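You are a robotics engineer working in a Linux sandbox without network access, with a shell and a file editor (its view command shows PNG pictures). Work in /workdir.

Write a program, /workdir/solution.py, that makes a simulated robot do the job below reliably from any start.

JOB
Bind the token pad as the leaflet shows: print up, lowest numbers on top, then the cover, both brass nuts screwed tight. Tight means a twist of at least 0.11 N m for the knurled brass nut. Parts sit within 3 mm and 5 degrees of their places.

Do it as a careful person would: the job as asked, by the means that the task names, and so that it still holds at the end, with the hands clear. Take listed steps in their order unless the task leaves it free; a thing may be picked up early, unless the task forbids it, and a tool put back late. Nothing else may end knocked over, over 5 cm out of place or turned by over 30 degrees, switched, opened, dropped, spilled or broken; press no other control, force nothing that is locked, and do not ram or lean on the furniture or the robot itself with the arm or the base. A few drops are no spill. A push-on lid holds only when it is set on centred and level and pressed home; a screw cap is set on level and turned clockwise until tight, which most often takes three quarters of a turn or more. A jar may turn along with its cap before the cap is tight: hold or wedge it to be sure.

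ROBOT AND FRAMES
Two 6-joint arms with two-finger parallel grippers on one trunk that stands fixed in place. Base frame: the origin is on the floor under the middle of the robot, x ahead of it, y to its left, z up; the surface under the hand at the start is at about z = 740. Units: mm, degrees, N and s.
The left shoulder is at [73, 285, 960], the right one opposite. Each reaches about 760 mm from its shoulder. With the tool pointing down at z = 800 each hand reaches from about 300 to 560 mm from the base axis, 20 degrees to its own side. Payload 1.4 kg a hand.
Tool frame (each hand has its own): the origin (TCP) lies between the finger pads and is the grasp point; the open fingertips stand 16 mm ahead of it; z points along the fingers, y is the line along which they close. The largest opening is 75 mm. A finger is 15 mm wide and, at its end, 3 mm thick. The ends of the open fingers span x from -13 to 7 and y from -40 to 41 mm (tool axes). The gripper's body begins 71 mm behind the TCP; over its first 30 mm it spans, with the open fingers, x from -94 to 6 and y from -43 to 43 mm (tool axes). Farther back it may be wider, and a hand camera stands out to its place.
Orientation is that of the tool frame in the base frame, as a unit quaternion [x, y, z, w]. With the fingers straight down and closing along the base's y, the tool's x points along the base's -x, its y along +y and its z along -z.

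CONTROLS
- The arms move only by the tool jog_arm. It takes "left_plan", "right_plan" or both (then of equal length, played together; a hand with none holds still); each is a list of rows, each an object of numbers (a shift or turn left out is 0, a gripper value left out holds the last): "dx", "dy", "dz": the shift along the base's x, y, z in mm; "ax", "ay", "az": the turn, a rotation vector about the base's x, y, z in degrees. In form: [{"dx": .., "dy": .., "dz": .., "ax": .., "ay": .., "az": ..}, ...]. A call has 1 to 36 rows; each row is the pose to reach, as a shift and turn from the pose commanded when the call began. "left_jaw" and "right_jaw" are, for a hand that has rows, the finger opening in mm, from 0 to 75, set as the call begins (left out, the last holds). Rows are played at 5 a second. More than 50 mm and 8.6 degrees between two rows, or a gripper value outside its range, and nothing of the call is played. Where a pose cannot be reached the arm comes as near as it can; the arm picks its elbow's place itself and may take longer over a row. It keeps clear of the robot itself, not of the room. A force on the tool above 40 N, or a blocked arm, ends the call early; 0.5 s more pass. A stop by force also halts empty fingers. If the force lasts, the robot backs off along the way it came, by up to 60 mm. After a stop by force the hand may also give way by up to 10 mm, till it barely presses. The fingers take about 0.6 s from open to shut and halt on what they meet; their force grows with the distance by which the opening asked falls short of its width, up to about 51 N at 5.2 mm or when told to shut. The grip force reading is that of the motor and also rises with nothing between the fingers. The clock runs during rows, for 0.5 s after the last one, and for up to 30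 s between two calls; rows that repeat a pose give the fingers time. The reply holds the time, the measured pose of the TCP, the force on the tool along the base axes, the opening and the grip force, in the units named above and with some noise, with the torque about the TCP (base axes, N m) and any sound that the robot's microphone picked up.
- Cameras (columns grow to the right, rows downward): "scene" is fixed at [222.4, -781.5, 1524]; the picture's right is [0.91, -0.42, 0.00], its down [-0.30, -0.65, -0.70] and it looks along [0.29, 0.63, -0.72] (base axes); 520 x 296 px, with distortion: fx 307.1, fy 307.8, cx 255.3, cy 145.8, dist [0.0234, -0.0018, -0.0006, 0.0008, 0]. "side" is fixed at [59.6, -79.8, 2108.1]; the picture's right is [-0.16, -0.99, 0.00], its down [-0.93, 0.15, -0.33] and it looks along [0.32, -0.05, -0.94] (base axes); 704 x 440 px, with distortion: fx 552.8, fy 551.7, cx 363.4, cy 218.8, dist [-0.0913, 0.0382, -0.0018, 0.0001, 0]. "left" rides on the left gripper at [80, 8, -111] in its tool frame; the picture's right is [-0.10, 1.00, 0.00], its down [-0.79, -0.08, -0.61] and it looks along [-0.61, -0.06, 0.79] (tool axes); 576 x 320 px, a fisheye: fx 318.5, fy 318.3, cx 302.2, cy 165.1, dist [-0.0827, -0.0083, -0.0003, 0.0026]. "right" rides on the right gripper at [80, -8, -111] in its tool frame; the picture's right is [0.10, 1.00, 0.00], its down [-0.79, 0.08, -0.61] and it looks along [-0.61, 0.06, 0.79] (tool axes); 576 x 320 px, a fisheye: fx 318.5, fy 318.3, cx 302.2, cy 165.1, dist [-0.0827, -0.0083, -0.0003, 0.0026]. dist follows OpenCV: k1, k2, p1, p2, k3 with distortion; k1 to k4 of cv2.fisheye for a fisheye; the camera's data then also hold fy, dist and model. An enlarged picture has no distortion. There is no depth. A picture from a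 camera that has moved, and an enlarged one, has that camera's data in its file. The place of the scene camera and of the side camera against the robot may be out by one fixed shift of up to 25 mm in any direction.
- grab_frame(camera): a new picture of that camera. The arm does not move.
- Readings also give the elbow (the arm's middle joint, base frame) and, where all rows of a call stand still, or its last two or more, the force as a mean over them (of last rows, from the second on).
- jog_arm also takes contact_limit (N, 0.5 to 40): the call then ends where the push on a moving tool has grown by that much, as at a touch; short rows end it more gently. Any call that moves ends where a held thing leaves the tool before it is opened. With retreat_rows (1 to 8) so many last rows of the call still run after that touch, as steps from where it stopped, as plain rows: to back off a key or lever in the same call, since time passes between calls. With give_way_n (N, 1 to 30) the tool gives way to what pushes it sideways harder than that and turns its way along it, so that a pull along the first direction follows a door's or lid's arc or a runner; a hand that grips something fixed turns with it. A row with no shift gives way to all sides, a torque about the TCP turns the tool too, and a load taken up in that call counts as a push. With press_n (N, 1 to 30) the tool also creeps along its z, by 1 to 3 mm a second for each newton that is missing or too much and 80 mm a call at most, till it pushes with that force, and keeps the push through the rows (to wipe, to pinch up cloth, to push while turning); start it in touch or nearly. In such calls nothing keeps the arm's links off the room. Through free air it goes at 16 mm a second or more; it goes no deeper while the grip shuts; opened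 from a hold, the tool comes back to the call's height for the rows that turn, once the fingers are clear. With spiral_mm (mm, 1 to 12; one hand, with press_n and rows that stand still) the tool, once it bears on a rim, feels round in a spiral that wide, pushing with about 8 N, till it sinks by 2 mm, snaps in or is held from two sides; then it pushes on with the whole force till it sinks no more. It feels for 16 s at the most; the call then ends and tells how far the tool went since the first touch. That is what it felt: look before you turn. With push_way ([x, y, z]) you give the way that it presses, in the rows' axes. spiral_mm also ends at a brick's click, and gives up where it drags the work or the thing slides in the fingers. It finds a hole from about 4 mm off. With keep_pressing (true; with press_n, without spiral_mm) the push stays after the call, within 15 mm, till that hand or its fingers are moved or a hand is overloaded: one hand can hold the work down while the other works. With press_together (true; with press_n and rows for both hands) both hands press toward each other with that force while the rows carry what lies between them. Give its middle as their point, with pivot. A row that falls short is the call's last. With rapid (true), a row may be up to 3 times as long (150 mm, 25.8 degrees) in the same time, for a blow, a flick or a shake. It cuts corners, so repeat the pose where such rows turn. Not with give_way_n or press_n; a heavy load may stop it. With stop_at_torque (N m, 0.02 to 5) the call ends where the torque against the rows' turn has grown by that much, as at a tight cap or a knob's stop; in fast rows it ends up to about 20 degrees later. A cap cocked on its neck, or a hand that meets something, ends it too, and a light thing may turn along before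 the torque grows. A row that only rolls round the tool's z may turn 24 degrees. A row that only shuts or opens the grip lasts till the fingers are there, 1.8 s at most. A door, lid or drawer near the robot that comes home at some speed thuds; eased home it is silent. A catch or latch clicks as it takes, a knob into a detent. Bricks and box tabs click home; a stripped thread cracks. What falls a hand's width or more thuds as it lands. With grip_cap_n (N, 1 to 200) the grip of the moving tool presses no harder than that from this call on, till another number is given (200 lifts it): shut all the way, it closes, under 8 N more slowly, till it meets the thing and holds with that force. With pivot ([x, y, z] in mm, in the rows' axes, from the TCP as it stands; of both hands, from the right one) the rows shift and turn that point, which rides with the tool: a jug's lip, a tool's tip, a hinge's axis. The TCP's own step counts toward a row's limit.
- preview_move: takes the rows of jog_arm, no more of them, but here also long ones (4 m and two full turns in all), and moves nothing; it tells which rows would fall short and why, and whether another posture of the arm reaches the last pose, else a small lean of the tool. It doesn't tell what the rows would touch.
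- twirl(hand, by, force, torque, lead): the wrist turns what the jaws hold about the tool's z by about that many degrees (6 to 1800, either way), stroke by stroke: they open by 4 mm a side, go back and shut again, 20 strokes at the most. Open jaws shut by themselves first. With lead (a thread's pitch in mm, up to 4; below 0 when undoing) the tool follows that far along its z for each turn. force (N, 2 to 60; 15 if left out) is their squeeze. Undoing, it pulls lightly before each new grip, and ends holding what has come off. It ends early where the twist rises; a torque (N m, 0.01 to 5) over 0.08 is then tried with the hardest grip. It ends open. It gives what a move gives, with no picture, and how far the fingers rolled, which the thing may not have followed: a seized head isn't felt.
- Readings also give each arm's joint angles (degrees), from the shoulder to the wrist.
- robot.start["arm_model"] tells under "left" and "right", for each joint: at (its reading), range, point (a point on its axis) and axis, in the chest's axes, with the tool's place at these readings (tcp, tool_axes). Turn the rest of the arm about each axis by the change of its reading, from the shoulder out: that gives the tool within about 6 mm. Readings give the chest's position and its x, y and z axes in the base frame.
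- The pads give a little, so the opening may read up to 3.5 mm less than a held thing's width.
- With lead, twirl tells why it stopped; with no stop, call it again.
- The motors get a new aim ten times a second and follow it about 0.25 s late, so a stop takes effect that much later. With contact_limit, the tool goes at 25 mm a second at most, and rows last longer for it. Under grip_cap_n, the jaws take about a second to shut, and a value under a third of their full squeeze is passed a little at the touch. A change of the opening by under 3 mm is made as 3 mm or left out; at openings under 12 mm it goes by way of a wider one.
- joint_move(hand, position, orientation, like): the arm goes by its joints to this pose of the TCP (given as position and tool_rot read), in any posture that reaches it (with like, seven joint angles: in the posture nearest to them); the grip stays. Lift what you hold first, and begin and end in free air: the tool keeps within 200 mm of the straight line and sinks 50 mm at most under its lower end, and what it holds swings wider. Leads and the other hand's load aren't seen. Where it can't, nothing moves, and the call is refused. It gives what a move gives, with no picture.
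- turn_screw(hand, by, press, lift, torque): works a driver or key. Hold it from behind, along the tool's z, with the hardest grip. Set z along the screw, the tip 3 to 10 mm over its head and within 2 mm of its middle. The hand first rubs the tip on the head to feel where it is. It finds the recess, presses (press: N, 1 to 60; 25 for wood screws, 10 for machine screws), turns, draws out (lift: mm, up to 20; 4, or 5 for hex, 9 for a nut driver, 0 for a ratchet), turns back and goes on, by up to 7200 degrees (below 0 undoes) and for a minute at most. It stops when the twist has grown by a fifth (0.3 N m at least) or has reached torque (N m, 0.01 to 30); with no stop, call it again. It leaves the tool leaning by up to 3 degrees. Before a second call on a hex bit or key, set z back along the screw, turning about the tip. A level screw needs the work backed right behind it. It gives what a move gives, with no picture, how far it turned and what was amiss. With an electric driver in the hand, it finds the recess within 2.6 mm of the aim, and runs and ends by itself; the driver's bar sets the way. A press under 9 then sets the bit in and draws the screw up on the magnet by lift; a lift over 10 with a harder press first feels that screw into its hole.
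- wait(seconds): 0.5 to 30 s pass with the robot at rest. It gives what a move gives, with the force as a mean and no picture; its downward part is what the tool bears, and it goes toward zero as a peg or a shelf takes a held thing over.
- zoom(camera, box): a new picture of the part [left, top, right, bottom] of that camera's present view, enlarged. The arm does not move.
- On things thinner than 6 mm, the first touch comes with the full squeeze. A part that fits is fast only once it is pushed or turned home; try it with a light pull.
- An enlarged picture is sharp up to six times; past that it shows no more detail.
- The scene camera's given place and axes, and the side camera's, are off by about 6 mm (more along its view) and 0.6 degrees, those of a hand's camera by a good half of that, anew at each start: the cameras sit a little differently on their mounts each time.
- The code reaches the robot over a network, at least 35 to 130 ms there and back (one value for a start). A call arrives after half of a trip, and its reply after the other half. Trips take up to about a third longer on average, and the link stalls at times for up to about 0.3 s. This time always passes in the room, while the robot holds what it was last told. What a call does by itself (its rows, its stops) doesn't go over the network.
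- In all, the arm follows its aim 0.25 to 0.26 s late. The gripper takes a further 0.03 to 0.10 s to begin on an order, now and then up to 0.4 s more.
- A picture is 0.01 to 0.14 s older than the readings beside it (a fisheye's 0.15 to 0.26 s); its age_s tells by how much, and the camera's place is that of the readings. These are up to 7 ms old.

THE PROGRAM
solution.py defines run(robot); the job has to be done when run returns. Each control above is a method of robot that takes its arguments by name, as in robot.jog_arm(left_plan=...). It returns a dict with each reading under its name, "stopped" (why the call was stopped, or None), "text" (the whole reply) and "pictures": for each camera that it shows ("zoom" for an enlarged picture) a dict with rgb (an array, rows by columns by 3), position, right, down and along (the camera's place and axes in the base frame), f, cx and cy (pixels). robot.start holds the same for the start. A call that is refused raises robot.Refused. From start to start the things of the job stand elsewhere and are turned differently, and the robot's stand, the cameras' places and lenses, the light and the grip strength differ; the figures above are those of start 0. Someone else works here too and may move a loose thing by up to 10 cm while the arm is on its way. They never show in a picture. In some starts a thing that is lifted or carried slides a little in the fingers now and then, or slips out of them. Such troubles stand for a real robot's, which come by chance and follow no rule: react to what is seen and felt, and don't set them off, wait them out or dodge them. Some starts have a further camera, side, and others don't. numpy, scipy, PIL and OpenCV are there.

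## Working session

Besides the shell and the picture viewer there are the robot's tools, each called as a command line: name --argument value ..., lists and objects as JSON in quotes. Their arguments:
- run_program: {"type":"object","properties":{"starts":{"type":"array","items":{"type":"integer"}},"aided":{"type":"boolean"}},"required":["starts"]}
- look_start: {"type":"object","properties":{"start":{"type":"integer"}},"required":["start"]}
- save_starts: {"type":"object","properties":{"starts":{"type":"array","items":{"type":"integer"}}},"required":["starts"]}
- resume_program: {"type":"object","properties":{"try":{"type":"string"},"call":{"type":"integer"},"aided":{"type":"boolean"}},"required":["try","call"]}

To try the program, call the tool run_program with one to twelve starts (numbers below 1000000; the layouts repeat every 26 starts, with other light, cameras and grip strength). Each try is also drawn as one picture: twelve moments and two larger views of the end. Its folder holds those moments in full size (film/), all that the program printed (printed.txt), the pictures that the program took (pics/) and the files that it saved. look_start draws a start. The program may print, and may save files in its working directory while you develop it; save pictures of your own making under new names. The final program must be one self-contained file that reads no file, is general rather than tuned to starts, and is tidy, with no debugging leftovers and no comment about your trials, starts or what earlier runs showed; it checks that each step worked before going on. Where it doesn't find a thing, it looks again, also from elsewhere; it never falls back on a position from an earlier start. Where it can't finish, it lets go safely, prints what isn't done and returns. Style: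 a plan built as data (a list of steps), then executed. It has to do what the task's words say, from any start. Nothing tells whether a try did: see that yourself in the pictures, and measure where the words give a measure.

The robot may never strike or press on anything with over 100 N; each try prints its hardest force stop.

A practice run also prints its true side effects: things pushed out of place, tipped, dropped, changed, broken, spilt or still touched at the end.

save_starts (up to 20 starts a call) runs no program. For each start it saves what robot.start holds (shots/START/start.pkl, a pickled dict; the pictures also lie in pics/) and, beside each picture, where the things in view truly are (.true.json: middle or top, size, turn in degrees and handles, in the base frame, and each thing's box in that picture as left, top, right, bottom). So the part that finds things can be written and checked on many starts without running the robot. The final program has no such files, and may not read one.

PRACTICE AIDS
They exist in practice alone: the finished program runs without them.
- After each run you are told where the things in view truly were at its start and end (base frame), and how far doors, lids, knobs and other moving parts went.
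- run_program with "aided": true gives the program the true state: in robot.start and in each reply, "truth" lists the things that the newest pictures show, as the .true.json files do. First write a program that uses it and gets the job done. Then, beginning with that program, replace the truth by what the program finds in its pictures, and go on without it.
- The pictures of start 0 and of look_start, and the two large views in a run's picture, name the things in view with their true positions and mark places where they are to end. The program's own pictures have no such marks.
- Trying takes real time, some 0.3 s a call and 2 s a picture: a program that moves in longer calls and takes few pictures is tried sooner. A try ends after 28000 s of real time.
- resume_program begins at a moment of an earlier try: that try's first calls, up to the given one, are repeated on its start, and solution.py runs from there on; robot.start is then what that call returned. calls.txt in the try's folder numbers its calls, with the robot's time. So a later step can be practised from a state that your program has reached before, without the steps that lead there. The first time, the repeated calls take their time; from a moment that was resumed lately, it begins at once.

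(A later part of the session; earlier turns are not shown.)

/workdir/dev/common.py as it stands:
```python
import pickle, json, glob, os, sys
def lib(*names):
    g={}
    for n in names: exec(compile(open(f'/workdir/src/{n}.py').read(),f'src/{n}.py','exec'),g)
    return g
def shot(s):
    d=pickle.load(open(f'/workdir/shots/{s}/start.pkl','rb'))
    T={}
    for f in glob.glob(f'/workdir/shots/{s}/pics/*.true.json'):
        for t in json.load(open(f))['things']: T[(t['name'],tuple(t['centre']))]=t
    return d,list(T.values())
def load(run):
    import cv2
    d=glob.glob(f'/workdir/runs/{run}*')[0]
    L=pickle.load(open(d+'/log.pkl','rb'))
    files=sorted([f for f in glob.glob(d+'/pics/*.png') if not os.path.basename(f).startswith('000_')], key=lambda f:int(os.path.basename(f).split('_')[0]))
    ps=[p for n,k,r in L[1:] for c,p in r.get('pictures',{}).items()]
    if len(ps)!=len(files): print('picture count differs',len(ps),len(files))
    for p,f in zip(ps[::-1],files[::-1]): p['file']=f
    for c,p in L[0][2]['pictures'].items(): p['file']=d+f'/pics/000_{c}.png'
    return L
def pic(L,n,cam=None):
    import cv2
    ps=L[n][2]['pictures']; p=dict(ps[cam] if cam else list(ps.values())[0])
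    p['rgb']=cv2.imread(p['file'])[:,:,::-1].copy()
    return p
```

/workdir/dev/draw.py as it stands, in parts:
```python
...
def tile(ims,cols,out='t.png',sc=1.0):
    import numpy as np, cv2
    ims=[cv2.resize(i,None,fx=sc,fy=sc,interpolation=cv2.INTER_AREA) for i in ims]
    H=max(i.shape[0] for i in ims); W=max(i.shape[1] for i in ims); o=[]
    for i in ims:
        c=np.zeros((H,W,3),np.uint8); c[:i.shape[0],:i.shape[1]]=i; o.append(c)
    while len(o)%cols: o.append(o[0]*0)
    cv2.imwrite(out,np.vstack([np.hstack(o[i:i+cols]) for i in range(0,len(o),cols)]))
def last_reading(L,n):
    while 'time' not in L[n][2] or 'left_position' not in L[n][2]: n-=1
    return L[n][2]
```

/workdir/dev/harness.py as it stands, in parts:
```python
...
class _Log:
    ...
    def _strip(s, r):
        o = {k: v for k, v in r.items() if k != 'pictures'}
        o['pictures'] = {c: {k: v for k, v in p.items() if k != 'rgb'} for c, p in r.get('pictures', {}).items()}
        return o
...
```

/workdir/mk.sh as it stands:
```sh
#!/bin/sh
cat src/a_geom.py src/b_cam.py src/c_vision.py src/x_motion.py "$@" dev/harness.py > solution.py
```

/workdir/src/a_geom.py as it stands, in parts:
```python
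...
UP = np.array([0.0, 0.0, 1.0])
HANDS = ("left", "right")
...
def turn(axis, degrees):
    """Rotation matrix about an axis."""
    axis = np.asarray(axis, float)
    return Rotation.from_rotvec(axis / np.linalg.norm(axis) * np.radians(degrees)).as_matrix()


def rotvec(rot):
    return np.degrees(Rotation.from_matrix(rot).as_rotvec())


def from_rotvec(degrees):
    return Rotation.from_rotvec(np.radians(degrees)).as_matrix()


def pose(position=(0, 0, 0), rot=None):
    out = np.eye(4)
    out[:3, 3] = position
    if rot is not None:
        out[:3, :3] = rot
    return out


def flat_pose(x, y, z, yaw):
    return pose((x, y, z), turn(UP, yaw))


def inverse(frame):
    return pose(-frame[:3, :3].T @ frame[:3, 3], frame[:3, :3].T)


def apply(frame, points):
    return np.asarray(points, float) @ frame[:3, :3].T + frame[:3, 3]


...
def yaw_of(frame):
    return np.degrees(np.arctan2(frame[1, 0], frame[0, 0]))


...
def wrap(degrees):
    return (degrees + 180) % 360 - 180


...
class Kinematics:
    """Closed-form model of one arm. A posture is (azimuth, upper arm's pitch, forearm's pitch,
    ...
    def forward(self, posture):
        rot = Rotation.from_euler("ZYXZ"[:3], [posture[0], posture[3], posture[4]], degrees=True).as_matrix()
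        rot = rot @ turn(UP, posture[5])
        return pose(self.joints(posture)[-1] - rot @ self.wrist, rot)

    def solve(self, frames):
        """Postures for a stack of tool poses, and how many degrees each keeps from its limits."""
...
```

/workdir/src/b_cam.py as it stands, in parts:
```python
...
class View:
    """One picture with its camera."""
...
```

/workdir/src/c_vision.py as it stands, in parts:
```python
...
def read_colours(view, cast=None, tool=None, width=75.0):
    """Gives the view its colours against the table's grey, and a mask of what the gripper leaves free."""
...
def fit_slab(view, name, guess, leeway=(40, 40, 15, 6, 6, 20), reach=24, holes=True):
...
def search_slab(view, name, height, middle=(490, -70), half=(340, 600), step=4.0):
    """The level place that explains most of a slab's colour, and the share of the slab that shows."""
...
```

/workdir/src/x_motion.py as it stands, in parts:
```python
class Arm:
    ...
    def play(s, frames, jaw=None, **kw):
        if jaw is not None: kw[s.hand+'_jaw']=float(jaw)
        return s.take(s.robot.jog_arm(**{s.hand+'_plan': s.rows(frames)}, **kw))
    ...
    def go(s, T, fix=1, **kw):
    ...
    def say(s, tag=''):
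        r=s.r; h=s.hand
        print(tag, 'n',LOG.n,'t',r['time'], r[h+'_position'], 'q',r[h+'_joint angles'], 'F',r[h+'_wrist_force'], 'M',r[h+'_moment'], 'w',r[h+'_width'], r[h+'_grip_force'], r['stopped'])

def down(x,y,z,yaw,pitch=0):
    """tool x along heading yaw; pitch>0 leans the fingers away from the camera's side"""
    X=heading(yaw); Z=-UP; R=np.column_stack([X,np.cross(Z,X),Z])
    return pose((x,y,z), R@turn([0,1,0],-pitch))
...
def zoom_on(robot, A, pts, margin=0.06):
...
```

```bash
cd /workdir; cat > dev/t_err.py <<'E'
from common import *; from draw import *
G=lib('a_geom','b_cam','c_vision'); globals().update(G)
np.set_printoptions(suppress=True,precision=2,linewidth=170)
out={}
for run in ('006_start0','006_start6','006_start9'):
    L=load(run)
    for h in HANDS:
        cast=read_colours(View(pic(L,0,h))).cast
        kin=Kinematics(L[0][2]['arm_model'][h],np.array([0,0,960.]))
        D=[]
        for n,(a,k,r) in enumerate(L):
            if 'tag' not in r or r['tag'][0]!=h: continue
            _,name,F,tag=r['tag']; rr=last_reading(L,n)
            tool=pose(rr[h+'_position'],Rotation.from_quat(rr[h+'_tool_rot']).as_matrix())
            v=read_colours(View(pic(L,n)),cast,tool,rr[h+'_width'])
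            F0,sc=search_slab(v,name,750,F[:2,3],(130,130))
            if F0 is None: continue
            if abs(wrap(yaw_of(F0)-yaw_of(F)))>90: F0=F0@pose(rot=turn(UP,180))
            f=fit_slab(v,name,F0)
            if f.good: D.append(dict(n=n,name=name,F=F,tag=tag,tool=tool,cam=v.pose,seen=f.frame,spread=f.spread,support=f.support,force=rr[h+'_wrist_force'],mom=rr[h+'_moment'],q=rr[h+'_joint angles']))
        out[run,h]=(kin.__dict__,D)
pickle.dump(out,open('err.pkl','wb'))
for (run,h),(k,D) in out.items():
    print(run,h,len(D))
    if run.endswith('6'):
      for d in D:
        tt=d['F']@inverse(d['seen'])@d['tool']; m=inverse(d['tool'])@d['cam']
        print(' ',d['n'],d['tag'],d['tool'][:3,3],'dp',tt[:3,3]-d['tool'][:3,3],'dr',rotvec(tt[:3,:3]@d['tool'][:3,:3].T),'m',m[:3,3],d['spread'].max().round(2))
E
cd dev; python3 t_err.py
```

```text
006_start0 left 45
006_start0 right 45
006_start6 left 45
  7 big [347.5 139.3 833.6] dp [ 1.86  9.05 -3.7 ] dr [ 2.42  2.48 -0.8 ] m [  81.15    9.34 -112.24] 0.54
  10 big [353.2 129.6 850.8] dp [5.35 7.75 0.89] dr [ 2.35  2.54 -1.06] m [  81.47    9.69 -112.41] 0.46
  13 big [361.7 118.8 845.7] dp [ 2.27  8.27 -2.93] dr [ 2.43  2.42 -0.97] m [  81.59    9.63 -112.37] 0.6
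  16 big [345.3  96.8 852.9] dp [ 5.74 10.47 -1.69] dr [ 3.58  2.17 -0.77] m [  81.33    9.58 -112.01] 0.65
  19 big [365.2 137.6 842.3] dp [ 0.18  4.93 -4.71] dr [ 2.69  2.87 -1.14] m [  81.5     9.47 -112.63] 0.29
  22 big [342.2  92.3 866.4] dp [ 4.14 11.69 -4.34] dr [ 3.05  2.01 -0.9 ] m [  81.47    9.73 -112.69] 0.44
  25 big [374.7  87.3 859.4] dp [5.22 8.6  0.22] dr [ 2.75  2.36 -1.07] m [  81.47   10.38 -112.54] 0.62
  28 big [354.2 150.3 862.6] dp [ 1.09  5.79 -5.27] dr [ 2.83  3.05 -1.  ] m [  81.39    9.89 -112.46] 0.43
  31 big [353.1 131.6 874. ] dp [ 2.02  8.14 -4.09] dr [ 2.93  2.71 -0.86] m [  80.96    9.67 -112.42] 0.39
  34 big [360.  134.4 836.5] dp [ 2.14  6.24 -2.24] dr [ 2.08  2.39 -1.14] m [  81.41    9.1  -112.61] 0.58
  37 big [325.1 130.2 881.5] dp [ 1.59  9.12 -4.3 ] dr [ 2.75  2.33 -0.98] m [  79.97    9.57 -112.62] 0.51
  40 big [321.5  88.4 867.2] dp [ 5.01 13.22 -5.66] dr [ 3.64  1.82 -0.69] m [  81.1     9.68 -112.64] 0.38
  43 big [322.   92.2 867.4] dp [ 5.75 13.58 -4.08] dr [ 3.74  1.66 -0.86] m [  81.3   10.  -112.4] 0.27
  46 big [326.2 121.9 883.8] dp [ 2.84  8.56 -3.95] dr [ 3.36  2.58 -0.99] m [  81.26    9.52 -112.4 ] 0.36
  49 small [349.1 116.3 826.3] dp [ 2.08  8.12 -3.42] dr [ 2.5   2.29 -1.08] m [  81.06    9.95 -112.5 ] 0.45
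  51 small [356.7 116.9 823.1] dp [ 2.12  8.02 -3.5 ] dr [ 2.41  2.27 -1.09] m [  81.44    9.75 -112.7 ] 0.45
  53 small [350.2 118.5 823.7] dp [ 2.43  9.1  -3.6 ] dr [ 2.51  2.34 -0.91] m [  81.31    9.91 -112.26] 0.46
  55 small [337.  118.4 824.5] dp [ 2.85 10.1  -3.84] dr [ 2.6   2.29 -0.81] m [  81.36    9.8  -112.67] 0.45
  57 small [347.3 115.3 828.3] dp [ 2.12  8.44 -3.73] dr [ 2.55  2.22 -1.06] m [  81.11    9.66 -112.75] 0.46
  59 small [349.1 125.7 824.3] dp [ 2.39  7.79 -3.26] dr [ 2.48  2.33 -1.09] m [  81.63    9.92 -112.2 ] 0.49
  61 small [348.8 118.2 824.1] dp [ 3.06  9.54 -3.37] dr [ 2.51  2.25 -0.81] m [  80.77    9.85 -112.43] 0.45
  63 small [347.3 107.3 825.1] dp [ 3.23 10.08 -3.66] dr [ 2.62  2.22 -0.87] m [  81.37    9.72 -112.34] 0.41
  65 small [346.3 115.7 822.9] dp [ 1.84  8.46 -3.79] dr [ 2.56  2.28 -1.09] m [  80.99    9.84 -112.71] 0.44
  67 small [348.8 116.9 834.3] dp [ 1.97  7.98 -3.92] dr [ 2.53  2.31 -1.08] m [  81.41    9.88 -112.3 ] 0.48
  69 small [349.2 116.3 830.3] dp [ 1.82  8.6  -3.66] dr [ 2.53  2.31 -1.02] m [  81.3     9.49 -112.52] 0.47
  71 small [347.8 116.2 814.1] dp [ 2.77  9.67 -3.28] dr [ 2.5   2.33 -0.9 ] m [  81.37    9.87 -112.23] 0.43
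  73 small [346.3 117.7 821.6] dp [ 2.46  9.07 -3.54] dr [ 2.52  2.26 -0.98] m [  81.28    9.66 -112.13] 0.45
  75 small [347.9 117.5 826.2] dp [ 1.42  8.53 -4.34] dr [ 2.66  2.4  -1.07] m [  81.39    9.43 -112.69] 0.47
  77 small [348.6 118.4 826.7] dp [ 2.53  8.84 -3.31] dr [ 2.4   1.9  -0.96] m [  81.81    9.3  -112.75] 0.47
  79 small [347.8 117.5 824.9] dp [ 3.13  9.5  -3.02] dr [ 2.37  2.19 -0.83] m [  81.06    9.73 -112.68] 0.44
  81 small [347.9 116.4 821.8] dp [ 2.21  8.91 -3.68] dr [ 2.55  2.27 -1.01] m [  81.08    9.97 -112.64] 0.44
  83 small [348.  115.9 825.7] dp [ 1.99  8.06 -3.79] dr [ 2.5   2.28 -1.08] m [  81.31    9.66 -112.59] 0.47
  85 small [348.5 118.8 825.5] dp [ 2.76  9.94 -3.59] dr [ 2.47  2.38 -0.8 ] m [  81.44    9.64 -112.3 ] 0.47
  87 small [346.9 116.2 825. ] dp [ 2.51 10.18 -3.89] dr [ 2.6   2.38 -0.83] m [  81.28    9.68 -112.77] 0.44
  89 small [349.5 116.4 827.2] dp [ 2.36  8.29 -3.62] dr [ 2.59  2.25 -1.09] m [  81.43    9.77 -112.46] 0.46
  91 small [348.2 116.4 823.7] dp [ 2.58  9.05 -3.3 ] dr [ 2.52  2.2  -0.93] m [  81.16    9.9  -112.38] 0.47
  93 small [347.4 116.8 822.7] dp [ 1.93  8.44 -3.67] dr [ 2.56  2.28 -1.12] m [  81.09    9.67 -112.63] 0.46
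  95 small [348.3 116.8 825.5] dp [ 2.04  8.61 -4.  ] dr [ 2.5   2.24 -1.09] m [  81.58    9.59 -112.64] 0.43
  97 small [347.4 118.1 825.8] dp [ 1.95  8.26 -3.47] dr [ 2.5   2.22 -1.07] m [  81.      9.77 -112.34] 0.46
  100 big [496.  290.6 885.3] dp [-0.88  1.84 -2.31] dr [ 1.13  3.51 -1.39] m [  81.44    9.75 -112.3 ] 0.3
  103 big [526.8 299.6 873.7] dp [-1.05 -3.01 -4.4 ] dr [ 0.91  3.9  -1.35] m [  80.97   10.01 -112.53] 0.36
  106 big [502.8 313.9 835.1] dp [ 0.97  0.83 -0.64] dr [ 0.59  3.64 -1.22] m [  81.46    9.66 -112.51] 0.45
  109 big [533.8 281.4 851.8] dp [ 0.05  1.26 -4.38] dr [ 1.67  3.79 -1.17] m [  80.4     9.8  -113.04] 0.57
  112 big [510.8 285.7 867.3] dp [-0.34 -1.02 -4.88] dr [ 1.06  3.87 -1.26] m [  81.49    9.63 -112.09] 0.33
  115 big [520.  287.1 881.5] dp [-0.9   2.1  -5.33] dr [ 1.    3.59 -1.03] m [  80.92    9.75 -112.41] 0.48
006_start6 right 45
  122 big [ 335.2 -119.9  838.4] dp [-5.42  4.96 -9.56] dr [-0.76 -1.79 -1.78] m [  80.5    -9.22 -109.9 ] 0.37
  125 big [ 333.1 -157.1  841.7] dp [-0.3  12.81 -7.04] dr [-1.79 -1.19 -1.73] m [  80.64   -9.1  -110.12] 0.35
  128 big [ 325.  -135.4  851.6] dp [ 4.27 11.15 -9.13] dr [-1.35 -1.75 -1.88] m [  80.85   -9.5  -109.87] 0.51
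  131 big [ 346.9 -107.6  872. ] dp [ 12.16   3.28 -10.11] dr [-1.23 -1.48 -1.67] m [  80.62   -9.18 -109.94] 0.35
  134 big [ 338.4 -145.3  838.3] dp [ 11.76  -1.69 -11.77] dr [-1.5  -1.45 -1.55] m [  80.7    -9.31 -109.65] 0.31
  137 big [ 333.5 -135.4  886.2] dp [-1.32 13.23 -6.18] dr [-1.81 -1.07 -1.79] m [  80.6    -9.47 -109.72] 0.49
  140 big [ 356.9 -124.8  885.9] dp [ 3.74 11.58 -8.63] dr [-1.52 -1.42 -1.96] m [  80.62   -9.09 -109.95] 0.66
  143 big [ 321.6 -121.3  838.8] dp [10.9  -7.64 -9.06] dr [-0.93 -1.63 -1.57] m [  81.04   -9.34 -109.78] 0.3
  146 big [ 364.1 -131.8  875.1] dp [  8.37   8.5  -12.78] dr [-1.74 -2.16 -1.33] m [  80.74   -9.12 -109.94] 0.67
  149 big [ 366.7 -123.5  843.5] dp [ -1.3    7.98 -11.11] dr [-0.98 -1.99 -1.66] m [  80.74   -9.16 -109.61] 0.38
  152 big [ 343.3 -132.2  850.8] dp [14.06 -3.97 -4.38] dr [-0.48 -1.8  -1.64] m [  80.69   -9.22 -110.1 ] 0.29
  155 big [ 337.6 -107.4  865.7] dp [ 3.56 11.57 -8.94] dr [-1.44 -1.66 -2.04] m [  80.44   -9.16 -110.19] 0.67
  158 big [ 319.9 -118.4  886.3] dp [14.59 -6.25 -2.23] dr [-0.18 -2.15 -1.7 ] m [  80.89   -9.11 -110.18] 0.27
  161 big [ 356.4 -132.1  866.3] dp [ 11.8    3.17 -10.41] dr [-1.47 -1.54 -1.63] m [  80.88   -9.12 -109.63] 0.34
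  164 small [ 343.3 -124.4  823. ] dp [  2.24  10.52 -10.3 ] dr [-1.44 -1.8  -1.77] m [  80.62   -9.29 -109.97] 0.54
  166 small [ 353.5 -123.7  824.7] dp [ 1.72 11.78 -9.98] dr [-1.42 -1.74 -1.53] m [  81.23   -9.24 -109.91] 0.51
  168 small [ 347.1 -127.   822.2] dp [  2.32  10.61 -10.3 ] dr [-1.52 -1.86 -1.75] m [  80.69   -9.24 -110.06] 0.52
  170 small [ 334.2 -125.2  826.7] dp [  2.3   10.47 -10.33] dr [-1.44 -1.92 -1.73] m [  80.37   -9.27 -110.01] 0.55
  172 small [ 341.8 -123.5  827.4] dp [  1.4   11.98 -10.04] dr [-1.38 -1.84 -1.54] m [  80.88   -9.26 -109.62] 0.55
  174 small [ 347.4 -116.3  825. ] dp [  2.92  10.55 -10.03] dr [-1.4  -1.85 -1.79] m [  80.66   -8.82 -109.83] 0.56
  176 small [ 343.3 -123.9  822.2] dp [  1.27  11.76 -10.41] dr [-1.44 -1.93 -1.5 ] m [  80.59   -8.9  -109.86] 0.54
  178 small [ 345.8 -134.8  825.6] dp [  1.75  11.51 -10.11] dr [-1.47 -1.67 -1.58] m [  80.45   -8.93 -110.15] 0.51
  180 small [ 346.3 -125.5  827. ] dp [ 2.56 10.47 -9.94] dr [-1.43 -1.81 -1.78] m [  80.51   -8.9  -110.05] 0.54
  182 small [ 343.5 -126.   831.4] dp [  2.41  10.49 -10.46] dr [-1.38 -1.88 -1.72] m [  80.67   -9.06 -109.84] 0.55
  184 small [ 348.5 -122.7  830.3] dp [ 2.09 11.42 -9.94] dr [-1.45 -1.81 -1.63] m [  80.8    -9.16 -110.16] 0.55
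  186 small [ 342.8 -127.   812.5] dp [  2.45  10.62 -10.19] dr [-1.39 -1.84 -1.72] m [  80.63   -8.96 -110.15] 0.51
  188 small [ 344.8 -125.   820. ] dp [  2.11  10.64 -10.32] dr [-1.48 -1.91 -1.7 ] m [  80.38   -9.12 -109.57] 0.52
  190 small [ 345.6 -123.3  828.2] dp [  2.61  10.44 -10.  ] dr [-1.3  -1.73 -1.84] m [  80.87   -9.24 -109.69] 0.56
  192 small [ 344.8 -123.8  826.5] dp [  1.67  11.8  -10.14] dr [-1.31 -1.91 -1.56] m [  80.54   -9.24 -109.98] 0.55
  194 small [ 344.3 -126.7  825.7] dp [  1.65  11.94 -10.26] dr [-1.52 -1.81 -1.46] m [  80.96   -9.1  -109.94] 0.52
  196 small [ 344.2 -125.1  822.6] dp [  2.37  10.45 -10.41] dr [-1.45 -1.74 -1.75] m [  80.78   -8.87 -110.18] 0.53
  198 small [ 346.1 -125.3  827.4] dp [  2.6   10.7  -10.64] dr [-1.28 -1.95 -1.74] m [  80.88   -9.52 -110.03] 0.54
  200 small [ 343.6 -125.8  821.3] dp [  1.51  11.9  -10.51] dr [-1.45 -1.89 -1.5 ] m [  81.1    -9.39 -109.93] 0.53
  202 small [ 345.6 -123.8  826.3] dp [ 1.32 12.21 -9.65] dr [-1.56 -1.77 -1.6 ] m [  80.72   -9.17 -109.78] 0.54
  204 small [ 346.6 -125.8  828. ] dp [ 2.56 10.55 -9.79] dr [-1.37 -1.76 -1.82] m [  80.55   -8.94 -109.67] 0.53
  206 small [ 344.2 -124.4  825. ] dp [  2.78  10.63 -10.1 ] dr [-1.39 -1.95 -1.76] m [  80.73   -8.95 -109.77] 0.54
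  208 small [ 345.  -125.8  824. ] dp [  2.11  10.65 -10.33] dr [-1.46 -1.91 -1.75] m [  80.71   -9.29 -109.95] 0.53
  210 small [ 344.8 -125.5  824.6] dp [  1.79  10.51 -10.33] dr [-1.42 -1.82 -1.77] m [  80.53   -9.13 -109.97] 0.53
  212 small [ 343.6 -125.8  824.5] dp [  1.61  11.37 -10.36] dr [-1.5  -1.9  -1.56] m [  80.4    -8.92 -110.11] 0.53
  215 big [346.7  92.5 855. ] dp [ -7.94   2.03 -12.15] dr [-0.35 -2.03 -1.41] m [  80.48   -9.2  -110.3 ] 0.32
  218 big [348.1  96.1 876.3] dp [ 1.18 14.71 -7.61] dr [-1.1  -1.05 -1.63] m [  80.62   -8.97 -110.13] 0.29
  221 big [355.4  87.7 837. ] dp [ -0.68  11.86 -10.72] dr [-0.96 -1.48 -1.61] m [  80.85   -9.5  -110.06] 0.25
  224 big [363.4 102.8 836.1] dp [  8.01  -4.79 -15.86] dr [-1.44 -1.67 -1.24] m [  80.84   -9.11 -109.99] 0.34
  227 big [338.4  96.  829.9] dp [ -3.51  10.7  -10.43] dr [-1.19 -1.59 -1.63] m [  80.4    -8.99 -109.94] 0.27
  230 big [340.8  94.3 832.4] dp [ 11.42   1.42 -12.93] dr [-0.94 -1.8  -1.23] m [  80.74   -9.13 -110.17] 0.47
006_start9 left 45
006_start9 right 45
```

```bash
cd /workdir; cat > dev/t_cal.py <<'E'
from common import *; from draw import *
G=lib('a_geom','b_cam','c_vision'); globals().update(G)
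from scipy.optimize import least_squares
np.set_printoptions(suppress=True,precision=2,linewidth=190)
out=pickle.load(open('err.pkl','rb'))
def jq(q): return np.array([q[0],q[1],q[2]-q[1],q[3]-q[2],q[4],q[5]])
def qj(j): return np.array([j[0],j[1],j[1]+j[2],j[1]+j[2]+j[3],j[4],j[5]])
for (run,h),(k,D) in out.items():
    kin=Kinematics.__new__(Kinematics); kin.__dict__=k
    M=np.mean([inverse(d['tool'])@d['cam'] for d in D],0); M[:3,:3]=Rotation.from_matrix(M[:3,:3]).as_matrix()
    big=[d for d in D if d['tag']=='big']; names=sorted({d['name'] for d in D})
    for d in D:
        d['t']=d['cam']@inverse(M); d['p']=kin.solve(d['t'])[0]; d['rel']=inverse(d['t'])@d['seen']
    for mode,on in (('off+mt',[1,0,1,0,0,0]),('+mrot',[1,0,1,1,0,0]),('+flex',[1,1,1,1,0,0]),('+geom',[1,1,1,1,1,0]),('+gain',[1,1,1,1,0,1])):
        sig=np.concatenate([np.full(6,3.*on[0]),np.full(4,1.*on[1]),np.full(3,4.*on[2]),np.full(3,.5*on[3]),np.full(8,1.*on[4]),np.full(6,1.*on[5]),np.full(6,.3)])
        def res(z,DD):
            x=z*sig; R=[]
            for d in DD:
                q=d['p']; s=np.sin(np.radians(q))
                t4=s[3]*0.3; t3=s[2]*0.7+t4*0.5; t2=s[1]*0.7+t3*0.6
                j=jq(q)+x[:6]+np.array([0,x[6]*t2,x[7]*t3,x[8]*t4*2,x[9]*s[4],0])+x[24:30]*np.radians(jq(q)-[0,40,60,70,0,0])
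                k2=Kinematics.__new__(Kinematics); k2.__dict__=dict(k); k2.upper+=x[16]; k2.fore+=x[17]; k2.base=k2.base+x[18:21]*2
                T=k2.forward(qj(j)); T=pose(kin.base,from_rotvec([x[21]*.3,x[22]*.3,0]))@pose(-kin.base)@T
                S=T@pose(x[10:13],from_rotvec(x[13:16]))@d['rel']
                o=x[30+3*names.index(d['name']):][:3]
                F=flat_pose(d['F'][0,3]+o[0],d['F'][1,3]+o[1],750,yaw_of(d['F'])+o[2])
                R.append([*(S[:3,3]-F[:3,3]),*rotvec(S[:3,:3]@F[:3,:3].T)])
            return np.array(R)
        w=np.array([1,1,.4,.15,.15,.2])
        r=least_squares(lambda z:np.concatenate([(res(z,big)/w).ravel(),z]),np.zeros(len(sig)))
        x=r.x*sig; e=res(r.x,big)
        print(run,h,mode,'rms',e.std(0),'off',x[:6],'flex',x[6:10],'mt',x[10:13],x[13:16], x[16:24] if on[4] else x[24:30] if on[5] else '')
    print('   mount read',M[:3,3])
E
cd dev; python3 t_cal.py
```

```text
006_start0 left off+mt rms [1.28 2.04 0.91 0.1  0.21 0.13] off [-0.9  -0.76  3.25 -4.34 -0.77  0.51] flex [-0.  0.  0. -0.] mt [ 0.36 -1.4  -9.25] [-0.  0. -0.] 
006_start0 left +mrot rms [1.3  2.05 0.9  0.11 0.2  0.13] off [-0.9  -0.77  3.31 -4.41 -0.77  0.35] flex [0. 0. 0. 0.] mt [ 0.29 -1.38 -9.36] [-0.08  0.05  0.03] 
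006_start0 left +flex rms [1.12 1.89 0.86 0.14 0.12 0.13] off [-0.88 -1.75  4.43 -3.81 -0.71  0.31] flex [ 0.58 -2.08  2.3  -0.5 ] mt [ 1.02 -1.43 -4.62] [-0.15 -0.13  0.03] 
006_start0 left +geom rms [0.82 0.85 0.48 0.11 0.13 0.12] off [-0.35 -0.89  0.64 -2.22 -0.18  0.34] flex [ 1.04 -0.44  1.63 -0.48] mt [ 0.86 -1.47 -2.77] [-0.09 -0.08  0.03] [-0.91 -0.42 -3.35 -0.13 -0.54  0.87 -1.99 -0.  ]
006_start0 left +gain rms [0.99 1.13 0.79 0.16 0.1  0.15] off [-0.39  1.25  4.5  -3.72 -0.73  0.32] flex [-2.97 -2.03  0.59 -0.14] mt [ 0.81 -1.59 -4.07] [-0.14 -0.14  0.03] [ 0.72  0.7  -1.36 -0.82 -0.3  -0.01]
   mount read [  81.25    9.68 -112.46]
006_start0 right off+mt rms [1.02 0.8  0.49 0.38 0.23 0.11] off [ 0.41 -0.47  1.27 -1.76  0.09 -2.22] flex [ 0. -0. -0.  0.] mt [-4.63 -0.43 -0.55] [-0.  0.  0.] 
006_start0 right +mrot rms [0.98 0.77 0.47 0.34 0.14 0.11] off [ 0.47 -0.51  1.28 -1.75  0.21 -2.49] flex [ 0. -0. -0.  0.] mt [-4.75 -0.63 -0.32] [-0.29  0.13 -0.06] 
006_start0 right +flex rms [0.82 0.68 0.45 0.32 0.11 0.11] off [ 0.45 -1.06  1.15 -1.22  0.17 -2.41] flex [ 0.39 -0.32  1.83 -0.28] mt [-4.43 -0.76  2.67] [-0.24  0.06 -0.06] 
006_start0 right +geom rms [0.48 0.54 0.26 0.11 0.07 0.13] off [ 0.04  0.19  0.1  -1.22 -0.08 -2.61] flex [ 0.24  0.44  1.57 -0.51] mt [-4.3  -0.59  2.96] [-0.26  0.03 -0.07] [ 0.62  0.08 -2.    0.94  0.56 -0.12 -2.26 -0.  ]
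006_start0 right +gain rms [0.68 0.6  0.36 0.32 0.12 0.13] off [ 0.41  0.19  1.7  -1.32  0.17 -2.41] flex [-1.22 -0.62  1.34 -0.18] mt [-4.48 -0.7   2.31] [-0.23  0.04 -0.06] [ 0.26  0.24 -0.79 -0.68 -0.09  0.04]
   mount read [  80.65   -9.15 -109.92]
006_start6 left off+mt rms [2.35 2.97 1.47 0.32 0.28 0.17] off [ 0.09  1.57 -3.15  4.99 -1.17  0.23] flex [ 0. -0. -0. -0.] mt [-0.6   0.29  7.53] [-0. -0. -0.] 
006_start6 left +mrot rms [2.36 2.91 1.48 0.3  0.15 0.13] off [ 0.01  1.57 -3.09  4.91 -1.36  0.73] flex [ 0. -0. -0. -0.] mt [-0.79  0.44  7.36] [0.43 0.1  0.02] 
006_start6 left +flex rms [1.13 3.   0.74 0.24 0.25 0.13] off [ 0.04  4.53 -4.67  4.16 -1.38  0.84] flex [-2.52  2.05  0.3   0.09] mt [-1.87  0.52  1.27] [0.53 0.08 0.02] 
006_start6 left +geom rms [0.49 0.78 0.37 0.07 0.06 0.12] off [-0.3   1.11 -0.49  3.32 -0.88  0.66] flex [ 0.    0.69  1.57 -0.47] mt [-1.16 -0.11  2.31] [ 0.42 -0.06  0.02] [ 0.48  0.56  6.37 -0.06 -0.49  0.38 -3.09 -0.  ]
006_start6 left +gain rms [0.87 0.97 0.78 0.22 0.26 0.27] off [-0.55  3.59 -4.7   3.89 -1.34  0.82] flex [-0.97  1.76  1.55 -0.02] mt [-1.75  0.19 -0.85] [0.51 0.04 0.02] [-2.36 -0.4   0.77  1.24 -0.07  0.01]
   mount read [  81.25    9.72 -112.49]
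006_start6 right off+mt rms [0.67 1.14 0.43 0.23 0.2  0.13] off [ 0.74  0.69  0.61 -1.76  2.08  1.95] flex [-0. -0.  0.  0.] mt [-10.14   0.92   4.35] [-0. -0. -0.] 
006_start6 right +mrot rms [0.67 1.17 0.43 0.2  0.19 0.13] off [ 0.72  0.68  0.64 -1.79  2.04  2.02] flex [ 0.  0. -0.  0.] mt [-10.21   0.98   4.3 ] [0.11 0.06 0.04] 
006_start6 right +flex rms [0.57 0.85 0.32 0.11 0.12 0.13] off [ 0.72 -0.72  0.52 -0.83  2.02  1.87] flex [ 0.9  -0.32  1.62 -0.7 ] mt [-10.03   1.02  10.12] [0.09 0.01 0.04] 
006_start6 right +geom rms [0.5  0.66 0.15 0.11 0.11 0.12] off [ 0.51 -0.38  0.56 -0.66  1.62  1.91] flex [ 0.55 -0.68  1.66 -0.68] mt [-10.05   0.81  10.93] [0.1  0.03 0.04] [-0.36 -0.78 -0.32  0.71  0.01 -0.94 -1.1  -0.  ]
006_start6 right +gain rms [0.42 0.59 0.33 0.11 0.12 0.1 ] off [ 1.3  -0.6   0.08 -0.72  2.03  1.91] flex [ 0.68  0.28  1.23 -0.52] mt [-10.21   0.81  10.74] [0.08 0.   0.04] [-0.72  0.2   0.04 -0.24 -0.31 -0.03]
   mount read [  80.69   -9.15 -109.94]
006_start9 left off+mt rms [1.64 1.51 2.67 0.45 0.1  0.13] off [-0.48 -1.99  5.59 -6.54  0.47  3.71] flex [-0. -0.  0.  0.] mt [-3.32 -0.38 -6.64] [ 0. -0.  0.] 
006_start9 left +mrot rms [1.61 1.49 2.66 0.46 0.13 0.13] off [-0.48 -1.91  5.47 -6.46  0.48  3.43] flex [-0. -0. -0.  0.] mt [-3.11 -0.3  -6.8 ] [-0.11 -0.11  0.1 ] 
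006_start9 left +flex rms [1.06 1.57 1.31 0.35 0.26 0.13] off [-0.41 -9.46  3.65 -5.82  0.59  3.68] flex [ 6.29  3.41  0.68 -0.25] mt [-1.16 -0.53  1.51] [-0.16 -0.11  0.11] 
006_start9 left +geom rms [0.56 0.75 0.43 0.15 0.09 0.11] off [ 0.09 -1.23  0.92 -3.71  0.93  3.58] flex [ 1.42  0.65  0.52 -0.28] mt [-1.36 -0.2   2.36] [-0.06 -0.05  0.1 ] [ 0.16 -0.46 -5.33 -0.07 -0.17  0.11 -3.77  0.  ]
006_start9 left +gain rms [0.94 1.14 1.26 0.34 0.27 0.15] off [-0.07 -5.31  3.13 -5.44  0.59  3.68] flex [ 1.65  3.6  -0.08 -0.11] mt [-1.11 -0.37  2.84] [-0.17 -0.13  0.11] [ 0.69  0.77 -1.53 -1.4  -0.16 -0.  ]
   mount read [  81.27    9.73 -112.52]
006_start9 right off+mt rms [0.64 0.83 0.49 0.36 0.28 0.13] off [-0.58 -0.38  0.95 -0.99 -0.69  1.95] flex [-0.  0.  0.  0.] mt [-1.24  0.06 -3.53] [-0. -0. -0.] 
006_start9 right +mrot rms [0.66 0.86 0.51 0.25 0.15 0.11] off [-0.61 -0.09  0.59 -0.68 -0.75  2.04] flex [-0.  0.  0. -0.] mt [-0.8   0.48 -3.74] [ 0.31 -0.29  0.05] 
006_start9 right +flex rms [0.49 0.81 0.5  0.25 0.12 0.11] off [-0.61 -0.29  0.95 -0.55 -0.74  2.01] flex [ 0.2  -0.7   1.26  0.21] mt [-0.68  0.54 -3.09] [ 0.3  -0.29  0.05] 
006_start9 right +geom rms [0.37 0.63 0.22 0.15 0.1  0.11] off [-0.27  0.46  0.54 -0.46 -0.84  2.12] flex [ 0.21 -0.26  1.48 -0.29] mt [-0.61  0.4  -2.31] [ 0.28 -0.42  0.05] [ 0.31 -0.18  0.06 -1.03  0.12 -0.24 -2.33 -0.  ]
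006_start9 right +gain rms [0.57 0.69 0.49 0.25 0.12 0.11] off [-0.56 -0.08  0.9  -0.66 -0.74  1.99] flex [-0.01 -0.51  0.77  0.18] mt [-0.84  0.62 -3.6 ] [ 0.3  -0.3   0.05] [-0.31  0.06 -0.03 -0.24 -0.02  0.02]
   mount read [  80.68   -9.19 -109.93]
```

```bash
cd /workdir; cat > dev/e3.py <<'E'

def run(robot):
    global TRUTH, START
    START=robot.start; TRUTH=robot.start['truth']
    A={h:Arm(robot,h) for h in HANDS}
    park={'left':down(270,420,900,205),'right':down(270,-420,900,155)}
    for h in HANDS: A[h].go(park[h],fix=0)
    for h in HANDS:
        a=A[h]
        for j in (75,40,22,0):
            a.play([a.T]*4,jaw=j); a.say('jaw')
            zoom_on(robot,a,apply(a.T,[[0,-j/2-12,10],[0,j/2+12,10]])); LOG.log[-1][2]['tag']=(h,j)
    if True:
        L,R=A['left'],A['right']
        R.go(down(380,-60,820,180,0))
        X=np.array([0,0,-1.]);
        L.go(down(400,150,830,90,45)); L.say('obs')
        for yaw,j in ((180,0),(180,54),(270,0),(270,54),(135,54)):
            R.go(down(380,-60,820,yaw,0),fix=0,jaw=j); R.say('gripper'); zoom_on(robot,L,apply(R.T,[[-100,0,-130],[100,0,-130],[0,0,20],[0,100,-130],[0,-100,-130]]))
E
./mk.sh dev/e3.py
```

```text
(no output)
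```

run_program --starts '[0,6,9]' --aided true

```text
start 0: the program ran to its end; ended at 40 s after 32 calls; force stops 0; side effects: none; picture: runs/007_start0/film.png
truly, at the start (base frame, mm): back board middle [492.0, -178.0, 767.0], turned -77.0 degrees; blue token wad middle [608.0, 23.0, 745.0], turned -124.0 degrees; green token wad middle [321.0, -291.0, 745.0], turned 174.0 degrees; yellow token wad middle [329.0, -61.0, 745.0], turned 60.0 degrees; pink token wad middle [480.0, -463.0, 745.0], turned -11.0 degrees; red pad cover middle [601.0, -179.0, 755.0], turned -84.0 degrees; knurled brass nut middle [648.0, 178.0, 745.0], turned -53.0 degrees; knurled brass nut middle [663.0, -483.0, 745.0], turned 33.0 degrees; cover rest middle [601.0, -179.0, 747.0], turned -84.0 degrees
truly, at the end (base frame, mm): back board middle [492.0, -178.0, 767.0], turned -77.0 degrees; blue token wad middle [608.0, 23.0, 745.0], turned -124.0 degrees; green token wad middle [321.0, -291.0, 745.0], turned 174.0 degrees; yellow token wad middle [329.0, -61.0, 745.0], turned 60.0 degrees; pink token wad middle [480.0, -463.0, 745.0], turned -11.0 degrees; red pad cover middle [601.0, -179.0, 755.0], turned -84.0 degrees; knurled brass nut middle [648.0, 178.0, 745.0], turned -53.0 degrees; knurled brass nut middle [663.0, -483.0, 745.0], turned 33.0 degrees; cover rest middle [601.0, -179.0, 747.0], turned -84.0 degrees; leaflet middle [816.0, -121.0, 873.0], turned -94.0 degrees
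jaw n 3 t 7.1 [268.3, 420.5, 899.8] q [-29.2, 6.1, 0.0, 116.8, 57.5, 90.2, -4.0] F [0.9, -0.2, 0.8] M [0.03, 0.06, 0.02] w 75.0 0.1 None
jaw n 5 t 8.7 [268.4, 420.3, 899.8] q [-29.3, 6.0, 0.0, 116.8, 57.5, 90.0, -4.0] F [1.9, -0.2, -0.2] M [-0.02, 0.04, 0.02] w 40.0 0.0 None
jaw n 7 t 10.3 [268.7, 420.2, 899.9] q [-29.2, 6.1, 0.0, 116.8, 57.6, 90.0, -4.0] F [0.2, 0.5, -0.9] M [0.03, 0.0, -0.02] w 22.1 0.1 None
jaw n 9 t 12.0 [269.0, 420.4, 900.0] q [-29.1, 6.1, 0.0, 116.8, 57.4, 90.2, -4.0] F [1.2, 1.2, 1.1] M [0.0, 0.01, -0.03] w 0.0 39.0 None
jaw n 11 t 13.4 [272.2, -419.6, 901.5] q [-28.6, 5.8, 0.0, 116.6, 57.2, 90.2, -3.7] F [0.2, -0.2, 1.1] M [0.01, 0.01, 0.01] w 75.0 0.0 None
jaw n 13 t 15.0 [271.9, -419.8, 900.6] q [-28.6, 6.0, 0.0, 116.6, 57.2, 90.2, -3.6] F [-0.3, -0.1, 1.8] M [0.01, -0.06, -0.03] w 40.0 0.1 None
jaw n 15 t 16.8 [271.5, -419.2, 899.9] q [-28.6, 6.0, 0.0, 116.8, 57.1, 90.2, -3.6] F [-0.3, 0.4, 0.0] M [-0.02, -0.01, -0.01] w 22.1 0.1 None
jaw n 17 t 18.4 [271.3, -419.5, 899.9] q [-28.7, 6.0, 0.0, 116.8, 57.1, 90.2, -3.7] F [-0.3, 1.2, -0.4] M [-0.01, 0.01, 0.02] w 0.0 39.4 None
obs n 22 t 28.3 [399.9, 150.0, 827.9] q [10.6, 24.7, 0.0, 115.6, 29.4, 46.0, -75.4] F [0.3, -0.4, 1.6] M [0.1, -0.01, 0.04] w 0.0 39.8 None
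gripper n 23 t 29.3 [381.6, -60.1, 817.9] q [33.3, 44.0, 0.0, 81.2, 55.1, 90.1, 33.3] F [-3.3, -1.7, -0.3] M [0.01, -0.02, 0.0] w 0.0 39.1 None
gripper n 25 t 30.3 [378.1, -59.7, 817.8] q [33.6, 43.8, 0.0, 81.6, 55.2, 90.1, 33.4] F [0.1, -0.4, -0.7] M [0.0, 0.01, 0.02] w 54.3 0.1 None
gripper n 27 t 33.7 [379.8, -59.4, 821.3] q [41.4, 41.8, 0.0, 84.0, 54.4, 89.5, -48.1] F [-1.0, -0.8, -0.5] M [0.01, -0.01, -0.05] w 0.0 39.4 None
gripper n 29 t 34.7 [379.2, -59.9, 819.8] q [41.6, 41.6, 0.0, 84.9, 53.6, 89.8, -48.5] F [2.3, 1.2, -0.2] M [0.01, -0.02, 0.0] w 54.1 0.0 None
gripper n 31 t 39.6 [380.6, -58.9, 819.7] q [30.9, 38.4, 0.0, 90.4, 51.7, 90.2, 75.2] F [2.2, 1.4, -0.2] M [-0.07, 0.02, 0.01] w 54.1 0.0 None
real 47 calls 32

start 6: the program ran to its end; ended at 41 s after 32 calls; force stops 0; side effects: none; picture: runs/007_start6/film.png
truly, at the start (base frame, mm): back board middle [480.0, -13.0, 767.0], turned 172.0 degrees; blue token wad middle [525.0, 298.0, 745.0], turned -128.0 degrees; green token wad middle [345.0, -125.0, 745.0], turned -98.0 degrees; yellow token wad middle [348.0, 117.0, 745.0], turned -135.0 degrees; pink token wad middle [599.0, -290.0, 745.0], turned -52.0 degrees; red pad cover middle [634.0, 21.0, 755.0], turned -103.0 degrees; knurled brass nut middle [570.0, 187.0, 745.0], turned -154.0 degrees; knurled brass nut middle [509.0, -147.0, 745.0], turned 101.0 degrees
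truly, at the end (base frame, mm): back board middle [480.0, -13.0, 767.0], turned 172.0 degrees; blue token wad middle [525.0, 298.0, 745.0], turned -128.0 degrees; green token wad middle [345.0, -125.0, 745.0], turned -98.0 degrees; yellow token wad middle [348.0, 117.0, 745.0], turned -135.0 degrees; pink token wad middle [599.0, -290.0, 745.0], turned -52.0 degrees; red pad cover middle [634.0, 21.0, 755.0], turned -103.0 degrees; knurled brass nut middle [570.0, 187.0, 745.0], turned -154.0 degrees; knurled brass nut middle [509.0, -147.0, 745.0], turned 101.0 degrees; cover rest middle [634.0, 21.0, 747.0], turned -103.0 degrees; leaflet middle [797.0, 17.0, 873.0], turned -89.0 degrees
jaw n 3 t 6.8 [269.0, 420.0, 899.6] q [-29.0, 6.4, 0.0, 116.5, 57.7, 90.2, -4.0] F [1.0, 0.7, -0.2] M [0.01, 0.02, 0.02] w 75.1 0.1 None
jaw n 5 t 8.7 [269.2, 420.2, 899.3] q [-29.0, 6.2, 0.0, 116.7, 57.4, 90.2, -4.0] F [2.2, 0.2, 0.2] M [-0.02, 0.09, 0.02] w 40.0 0.0 None
jaw n 7 t 10.4 [268.8, 420.6, 899.3] q [-29.2, 6.2, 0.0, 116.7, 57.4, 90.0, -4.1] F [0.5, -0.1, -1.1] M [0.02, 0.03, 0.02] w 22.0 0.1 None
jaw n 9 t 12.1 [269.0, 420.4, 899.8] q [-29.1, 6.1, 0.0, 116.7, 57.4, 90.2, -4.0] F [1.2, 0.4, 0.8] M [-0.02, -0.02, -0.03] w 0.0 41.5 None
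jaw n 11 t 13.6 [269.9, -418.1, 900.0] q [-28.7, 5.9, 0.0, 116.9, 57.4, 90.0, -3.7] F [1.9, -0.1, 0.5] M [0.02, 0.06, 0.03] w 75.1 0.0 None
jaw n 13 t 15.4 [269.7, -417.9, 899.7] q [-28.6, 5.8, 0.0, 117.1, 57.1, 90.0, -3.7] F [0.3, -0.4, 0.1] M [0.0, 0.01, 0.0] w 40.0 0.0 None
jaw n 15 t 17.1 [269.7, -417.8, 899.7] q [-28.6, 5.8, 0.0, 117.1, 57.2, 90.0, -3.7] F [-0.1, -0.3, -0.6] M [0.0, 0.01, 0.01] w 22.0 0.1 None
jaw n 17 t 18.8 [269.7, -417.8, 899.7] q [-28.6, 5.8, 0.0, 117.1, 57.2, 90.0, -3.7] F [0.4, 0.2, -0.4] M [-0.01, 0.0, 0.06] w 0.0 41.7 None
obs n 22 t 29.1 [399.4, 148.0, 830.5] q [10.8, 24.5, 0.0, 115.3, 30.0, 45.8, -75.3] F [-5.9, -0.4, 0.3] M [-0.1, -0.02, 0.01] w 0.0 41.5 None
gripper n 23 t 30.2 [379.7, -60.1, 818.9] q [33.5, 43.4, 0.0, 81.9, 54.8, 90.2, 33.7] F [-4.8, -3.6, 0.1] M [0.04, 0.0, 0.1] w 0.0 41.6 None
gripper n 25 t 31.3 [379.6, -60.9, 818.3] q [33.4, 43.3, 0.0, 82.2, 54.5, 90.2, 33.3] F [1.6, 0.9, -0.3] M [0.04, -0.01, -0.05] w 54.4 0.0 None
gripper n 27 t 34.8 [378.7, -62.0, 818.3] q [41.5, 41.7, 0.0, 85.2, 53.6, 90.1, -48.1] F [1.1, -0.4, 0.4] M [0.01, -0.01, -0.02] w 0.0 41.5 None
gripper n 29 t 36.0 [379.3, -61.0, 818.1] q [41.6, 41.6, 0.0, 85.2, 53.3, 90.1, -48.5] F [-0.5, -0.7, -1.1] M [-0.03, -0.01, -0.01] w 53.6 0.0 None
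gripper n 31 t 40.9 [380.4, -58.3, 822.1] q [31.1, 38.5, 0.0, 89.6, 52.8, 90.5, 75.5] F [-1.8, 0.0, -0.8] M [0.01, -0.08, 0.03] w 53.6 0.1 None
real 47 calls 32

start 9: the program ran to its end; ended at 38 s after 32 calls; force stops 0; side effects: none; picture: runs/007_start9/film.png
truly, at the start (base frame, mm): back board middle [509.0, -59.0, 767.0], turned 99.0 degrees; blue token wad middle [540.0, 213.0, 745.0], turned 31.0 degrees; green token wad middle [416.0, -325.0, 745.0], turned -174.0 degrees; yellow token wad middle [364.0, -122.0, 745.0], turned -157.0 degrees; pink token wad middle [656.0, -317.0, 745.0], turned -78.0 degrees; red pad cover middle [618.0, -6.0, 755.0], turned -74.0 degrees; knurled brass nut middle [345.0, 94.0, 745.0], turned -20.0 degrees; knurled brass nut middle [480.0, -182.0, 745.0], turned 54.0 degrees
truly, at the end (base frame, mm): back board middle [509.0, -59.0, 767.0], turned 99.0 degrees; blue token wad middle [540.0, 213.0, 745.0], turned 31.0 degrees; green token wad middle [416.0, -325.0, 745.0], turned -174.0 degrees; yellow token wad middle [364.0, -122.0, 745.0], turned -157.0 degrees; pink token wad middle [656.0, -317.0, 745.0], turned -78.0 degrees; red pad cover middle [618.0, -6.0, 755.0], turned -74.0 degrees; knurled brass nut middle [345.0, 94.0, 745.0], turned -20.0 degrees; knurled brass nut middle [480.0, -182.0, 745.0], turned 54.0 degrees; cover rest middle [618.0, -6.0, 747.0], turned -74.0 degrees; leaflet middle [820.0, 4.0, 873.0], turned -93.0 degrees
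jaw n 3 t 5.1 [269.9, 420.3, 901.5] q [-28.9, 5.9, 0.0, 116.5, 57.7, 90.2, -4.2] F [-0.3, -0.9, 1.2] M [-0.03, 0.0, -0.06] w 75.1 0.2 None
jaw n 5 t 6.8 [270.0, 420.1, 901.5] q [-28.9, 5.9, 0.0, 116.5, 57.7, 90.2, -4.0] F [-0.1, -0.7, -0.1] M [0.01, 0.03, -0.03] w 40.0 0.0 None
jaw n 7 t 8.2 [270.1, 419.9, 901.4] q [-28.9, 5.9, 0.0, 116.5, 57.7, 90.2, -4.0] F [1.0, -0.5, -0.9] M [-0.02, 0.04, -0.01] w 21.9 0.1 None
jaw n 9 t 9.8 [269.7, 419.9, 901.2] q [-28.9, 5.9, 0.0, 116.6, 57.7, 90.2, -4.1] F [0.1, -0.2, 0.4] M [-0.02, 0.03, -0.02] w 0.0 38.4 None
jaw n 11 t 11.3 [269.0, -420.8, 901.1] q [-29.1, 5.9, 0.0, 116.7, 57.5, 90.3, -4.1] F [0.0, -0.2, 0.7] M [0.01, -0.02, -0.01] w 75.1 0.0 None
jaw n 13 t 12.9 [268.7, -421.1, 901.1] q [-29.2, 5.9, 0.0, 116.7, 57.5, 90.3, -4.1] F [1.6, 0.5, 1.0] M [-0.01, -0.02, -0.02] w 40.0 0.0 None
jaw n 15 t 14.6 [268.8, -421.0, 901.1] q [-29.1, 5.9, 0.0, 116.7, 57.5, 90.3, -4.1] F [1.0, 0.1, 0.0] M [-0.01, -0.01, -0.01] w 21.9 0.1 None
jaw n 17 t 16.2 [268.7, -421.1, 901.1] q [-29.2, 5.9, 0.0, 116.7, 57.5, 90.3, -4.1] F [-0.9, 0.4, 0.5] M [0.0, 0.01, 0.0] w 0.0 38.4 None
obs n 22 t 26.2 [399.9, 149.6, 829.7] q [10.6, 24.4, 0.0, 115.6, 29.5, 45.9, -75.2] F [3.4, 0.6, 0.5] M [0.02, 0.03, -0.06] w 0.0 38.3 None
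gripper n 23 t 27.2 [380.6, -59.3, 818.9] q [33.4, 43.4, 0.0, 81.8, 54.6, 90.0, 33.4] F [0.2, 0.1, 0.1] M [0.01, 0.04, 0.0] w 0.0 38.3 None
gripper n 25 t 28.2 [379.3, -60.9, 819.2] q [33.4, 43.5, 0.0, 81.8, 55.1, 90.0, 33.4] F [-1.0, -0.8, -0.7] M [0.01, -0.02, 0.05] w 54.0 0.0 None
gripper n 27 t 31.7 [378.8, -60.9, 816.1] q [41.7, 41.8, 0.0, 85.4, 52.9, 90.3, -47.7] F [1.3, 1.3, -0.3] M [-0.06, -0.02, -0.04] w 0.0 39.0 None
gripper n 29 t 32.7 [379.8, -60.2, 819.6] q [41.7, 41.6, 0.0, 84.9, 53.6, 90.3, -48.7] F [2.5, 1.0, -0.9] M [0.01, -0.02, -0.04] w 54.0 0.1 None
gripper n 31 t 37.6 [378.1, -57.9, 820.9] q [31.3, 37.7, 0.0, 91.2, 51.5, 90.4, 75.7] F [-4.6, -3.2, 0.2] M [0.0, -0.07, 0.1] w 54.0 0.0 None
real 44 calls 32
```

```bash
cd /workdir; cat >> dev/harness.py <<'E'
_dbg = open('dbg.txt', 'w')
_print = print
def print(*a, **k):
    _print(*a, **k, file=_dbg); _dbg.flush()
    if a and str(a[0]).startswith(('Traceback', 'real', 'Not done', 'Done')): _print(*a, **k)
E
cat > dev/v.py <<'E'
from common import *; from draw import *
import cv2, numpy as np
# v.py run cols scale gain n...
run,cols,sc,g=sys.argv[1],int(sys.argv[2]),float(sys.argv[3]),float(sys.argv[4])
L=load(run); ims=[]
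ns=[n for n,(a,k,r) in enumerate(L) if n and r.get('pictures')]
sel=[]
for a in sys.argv[5:]:
    if '-' in a: lo,hi=map(int,a.split('-')); sel+=[n for n in ns if lo<=n<=hi]
    else: sel.append(int(a))
for n in sel or ns:
    im=(255*(pic(L,n)['rgb'][:,:,::-1]/255.)**(1/g)).astype(np.uint8).copy(); cv2.putText(im,str(n),(4,22),0,0.8,(0,255,255),2); ims.append(im)
tile(ims,cols,'/workdir/dev/t.png',sc)
E
cd dev; python3 v.py 007_start0 3 0.85 1.6 4 8 10 24 26 28 30 32 12
```

```text
(no output)
```

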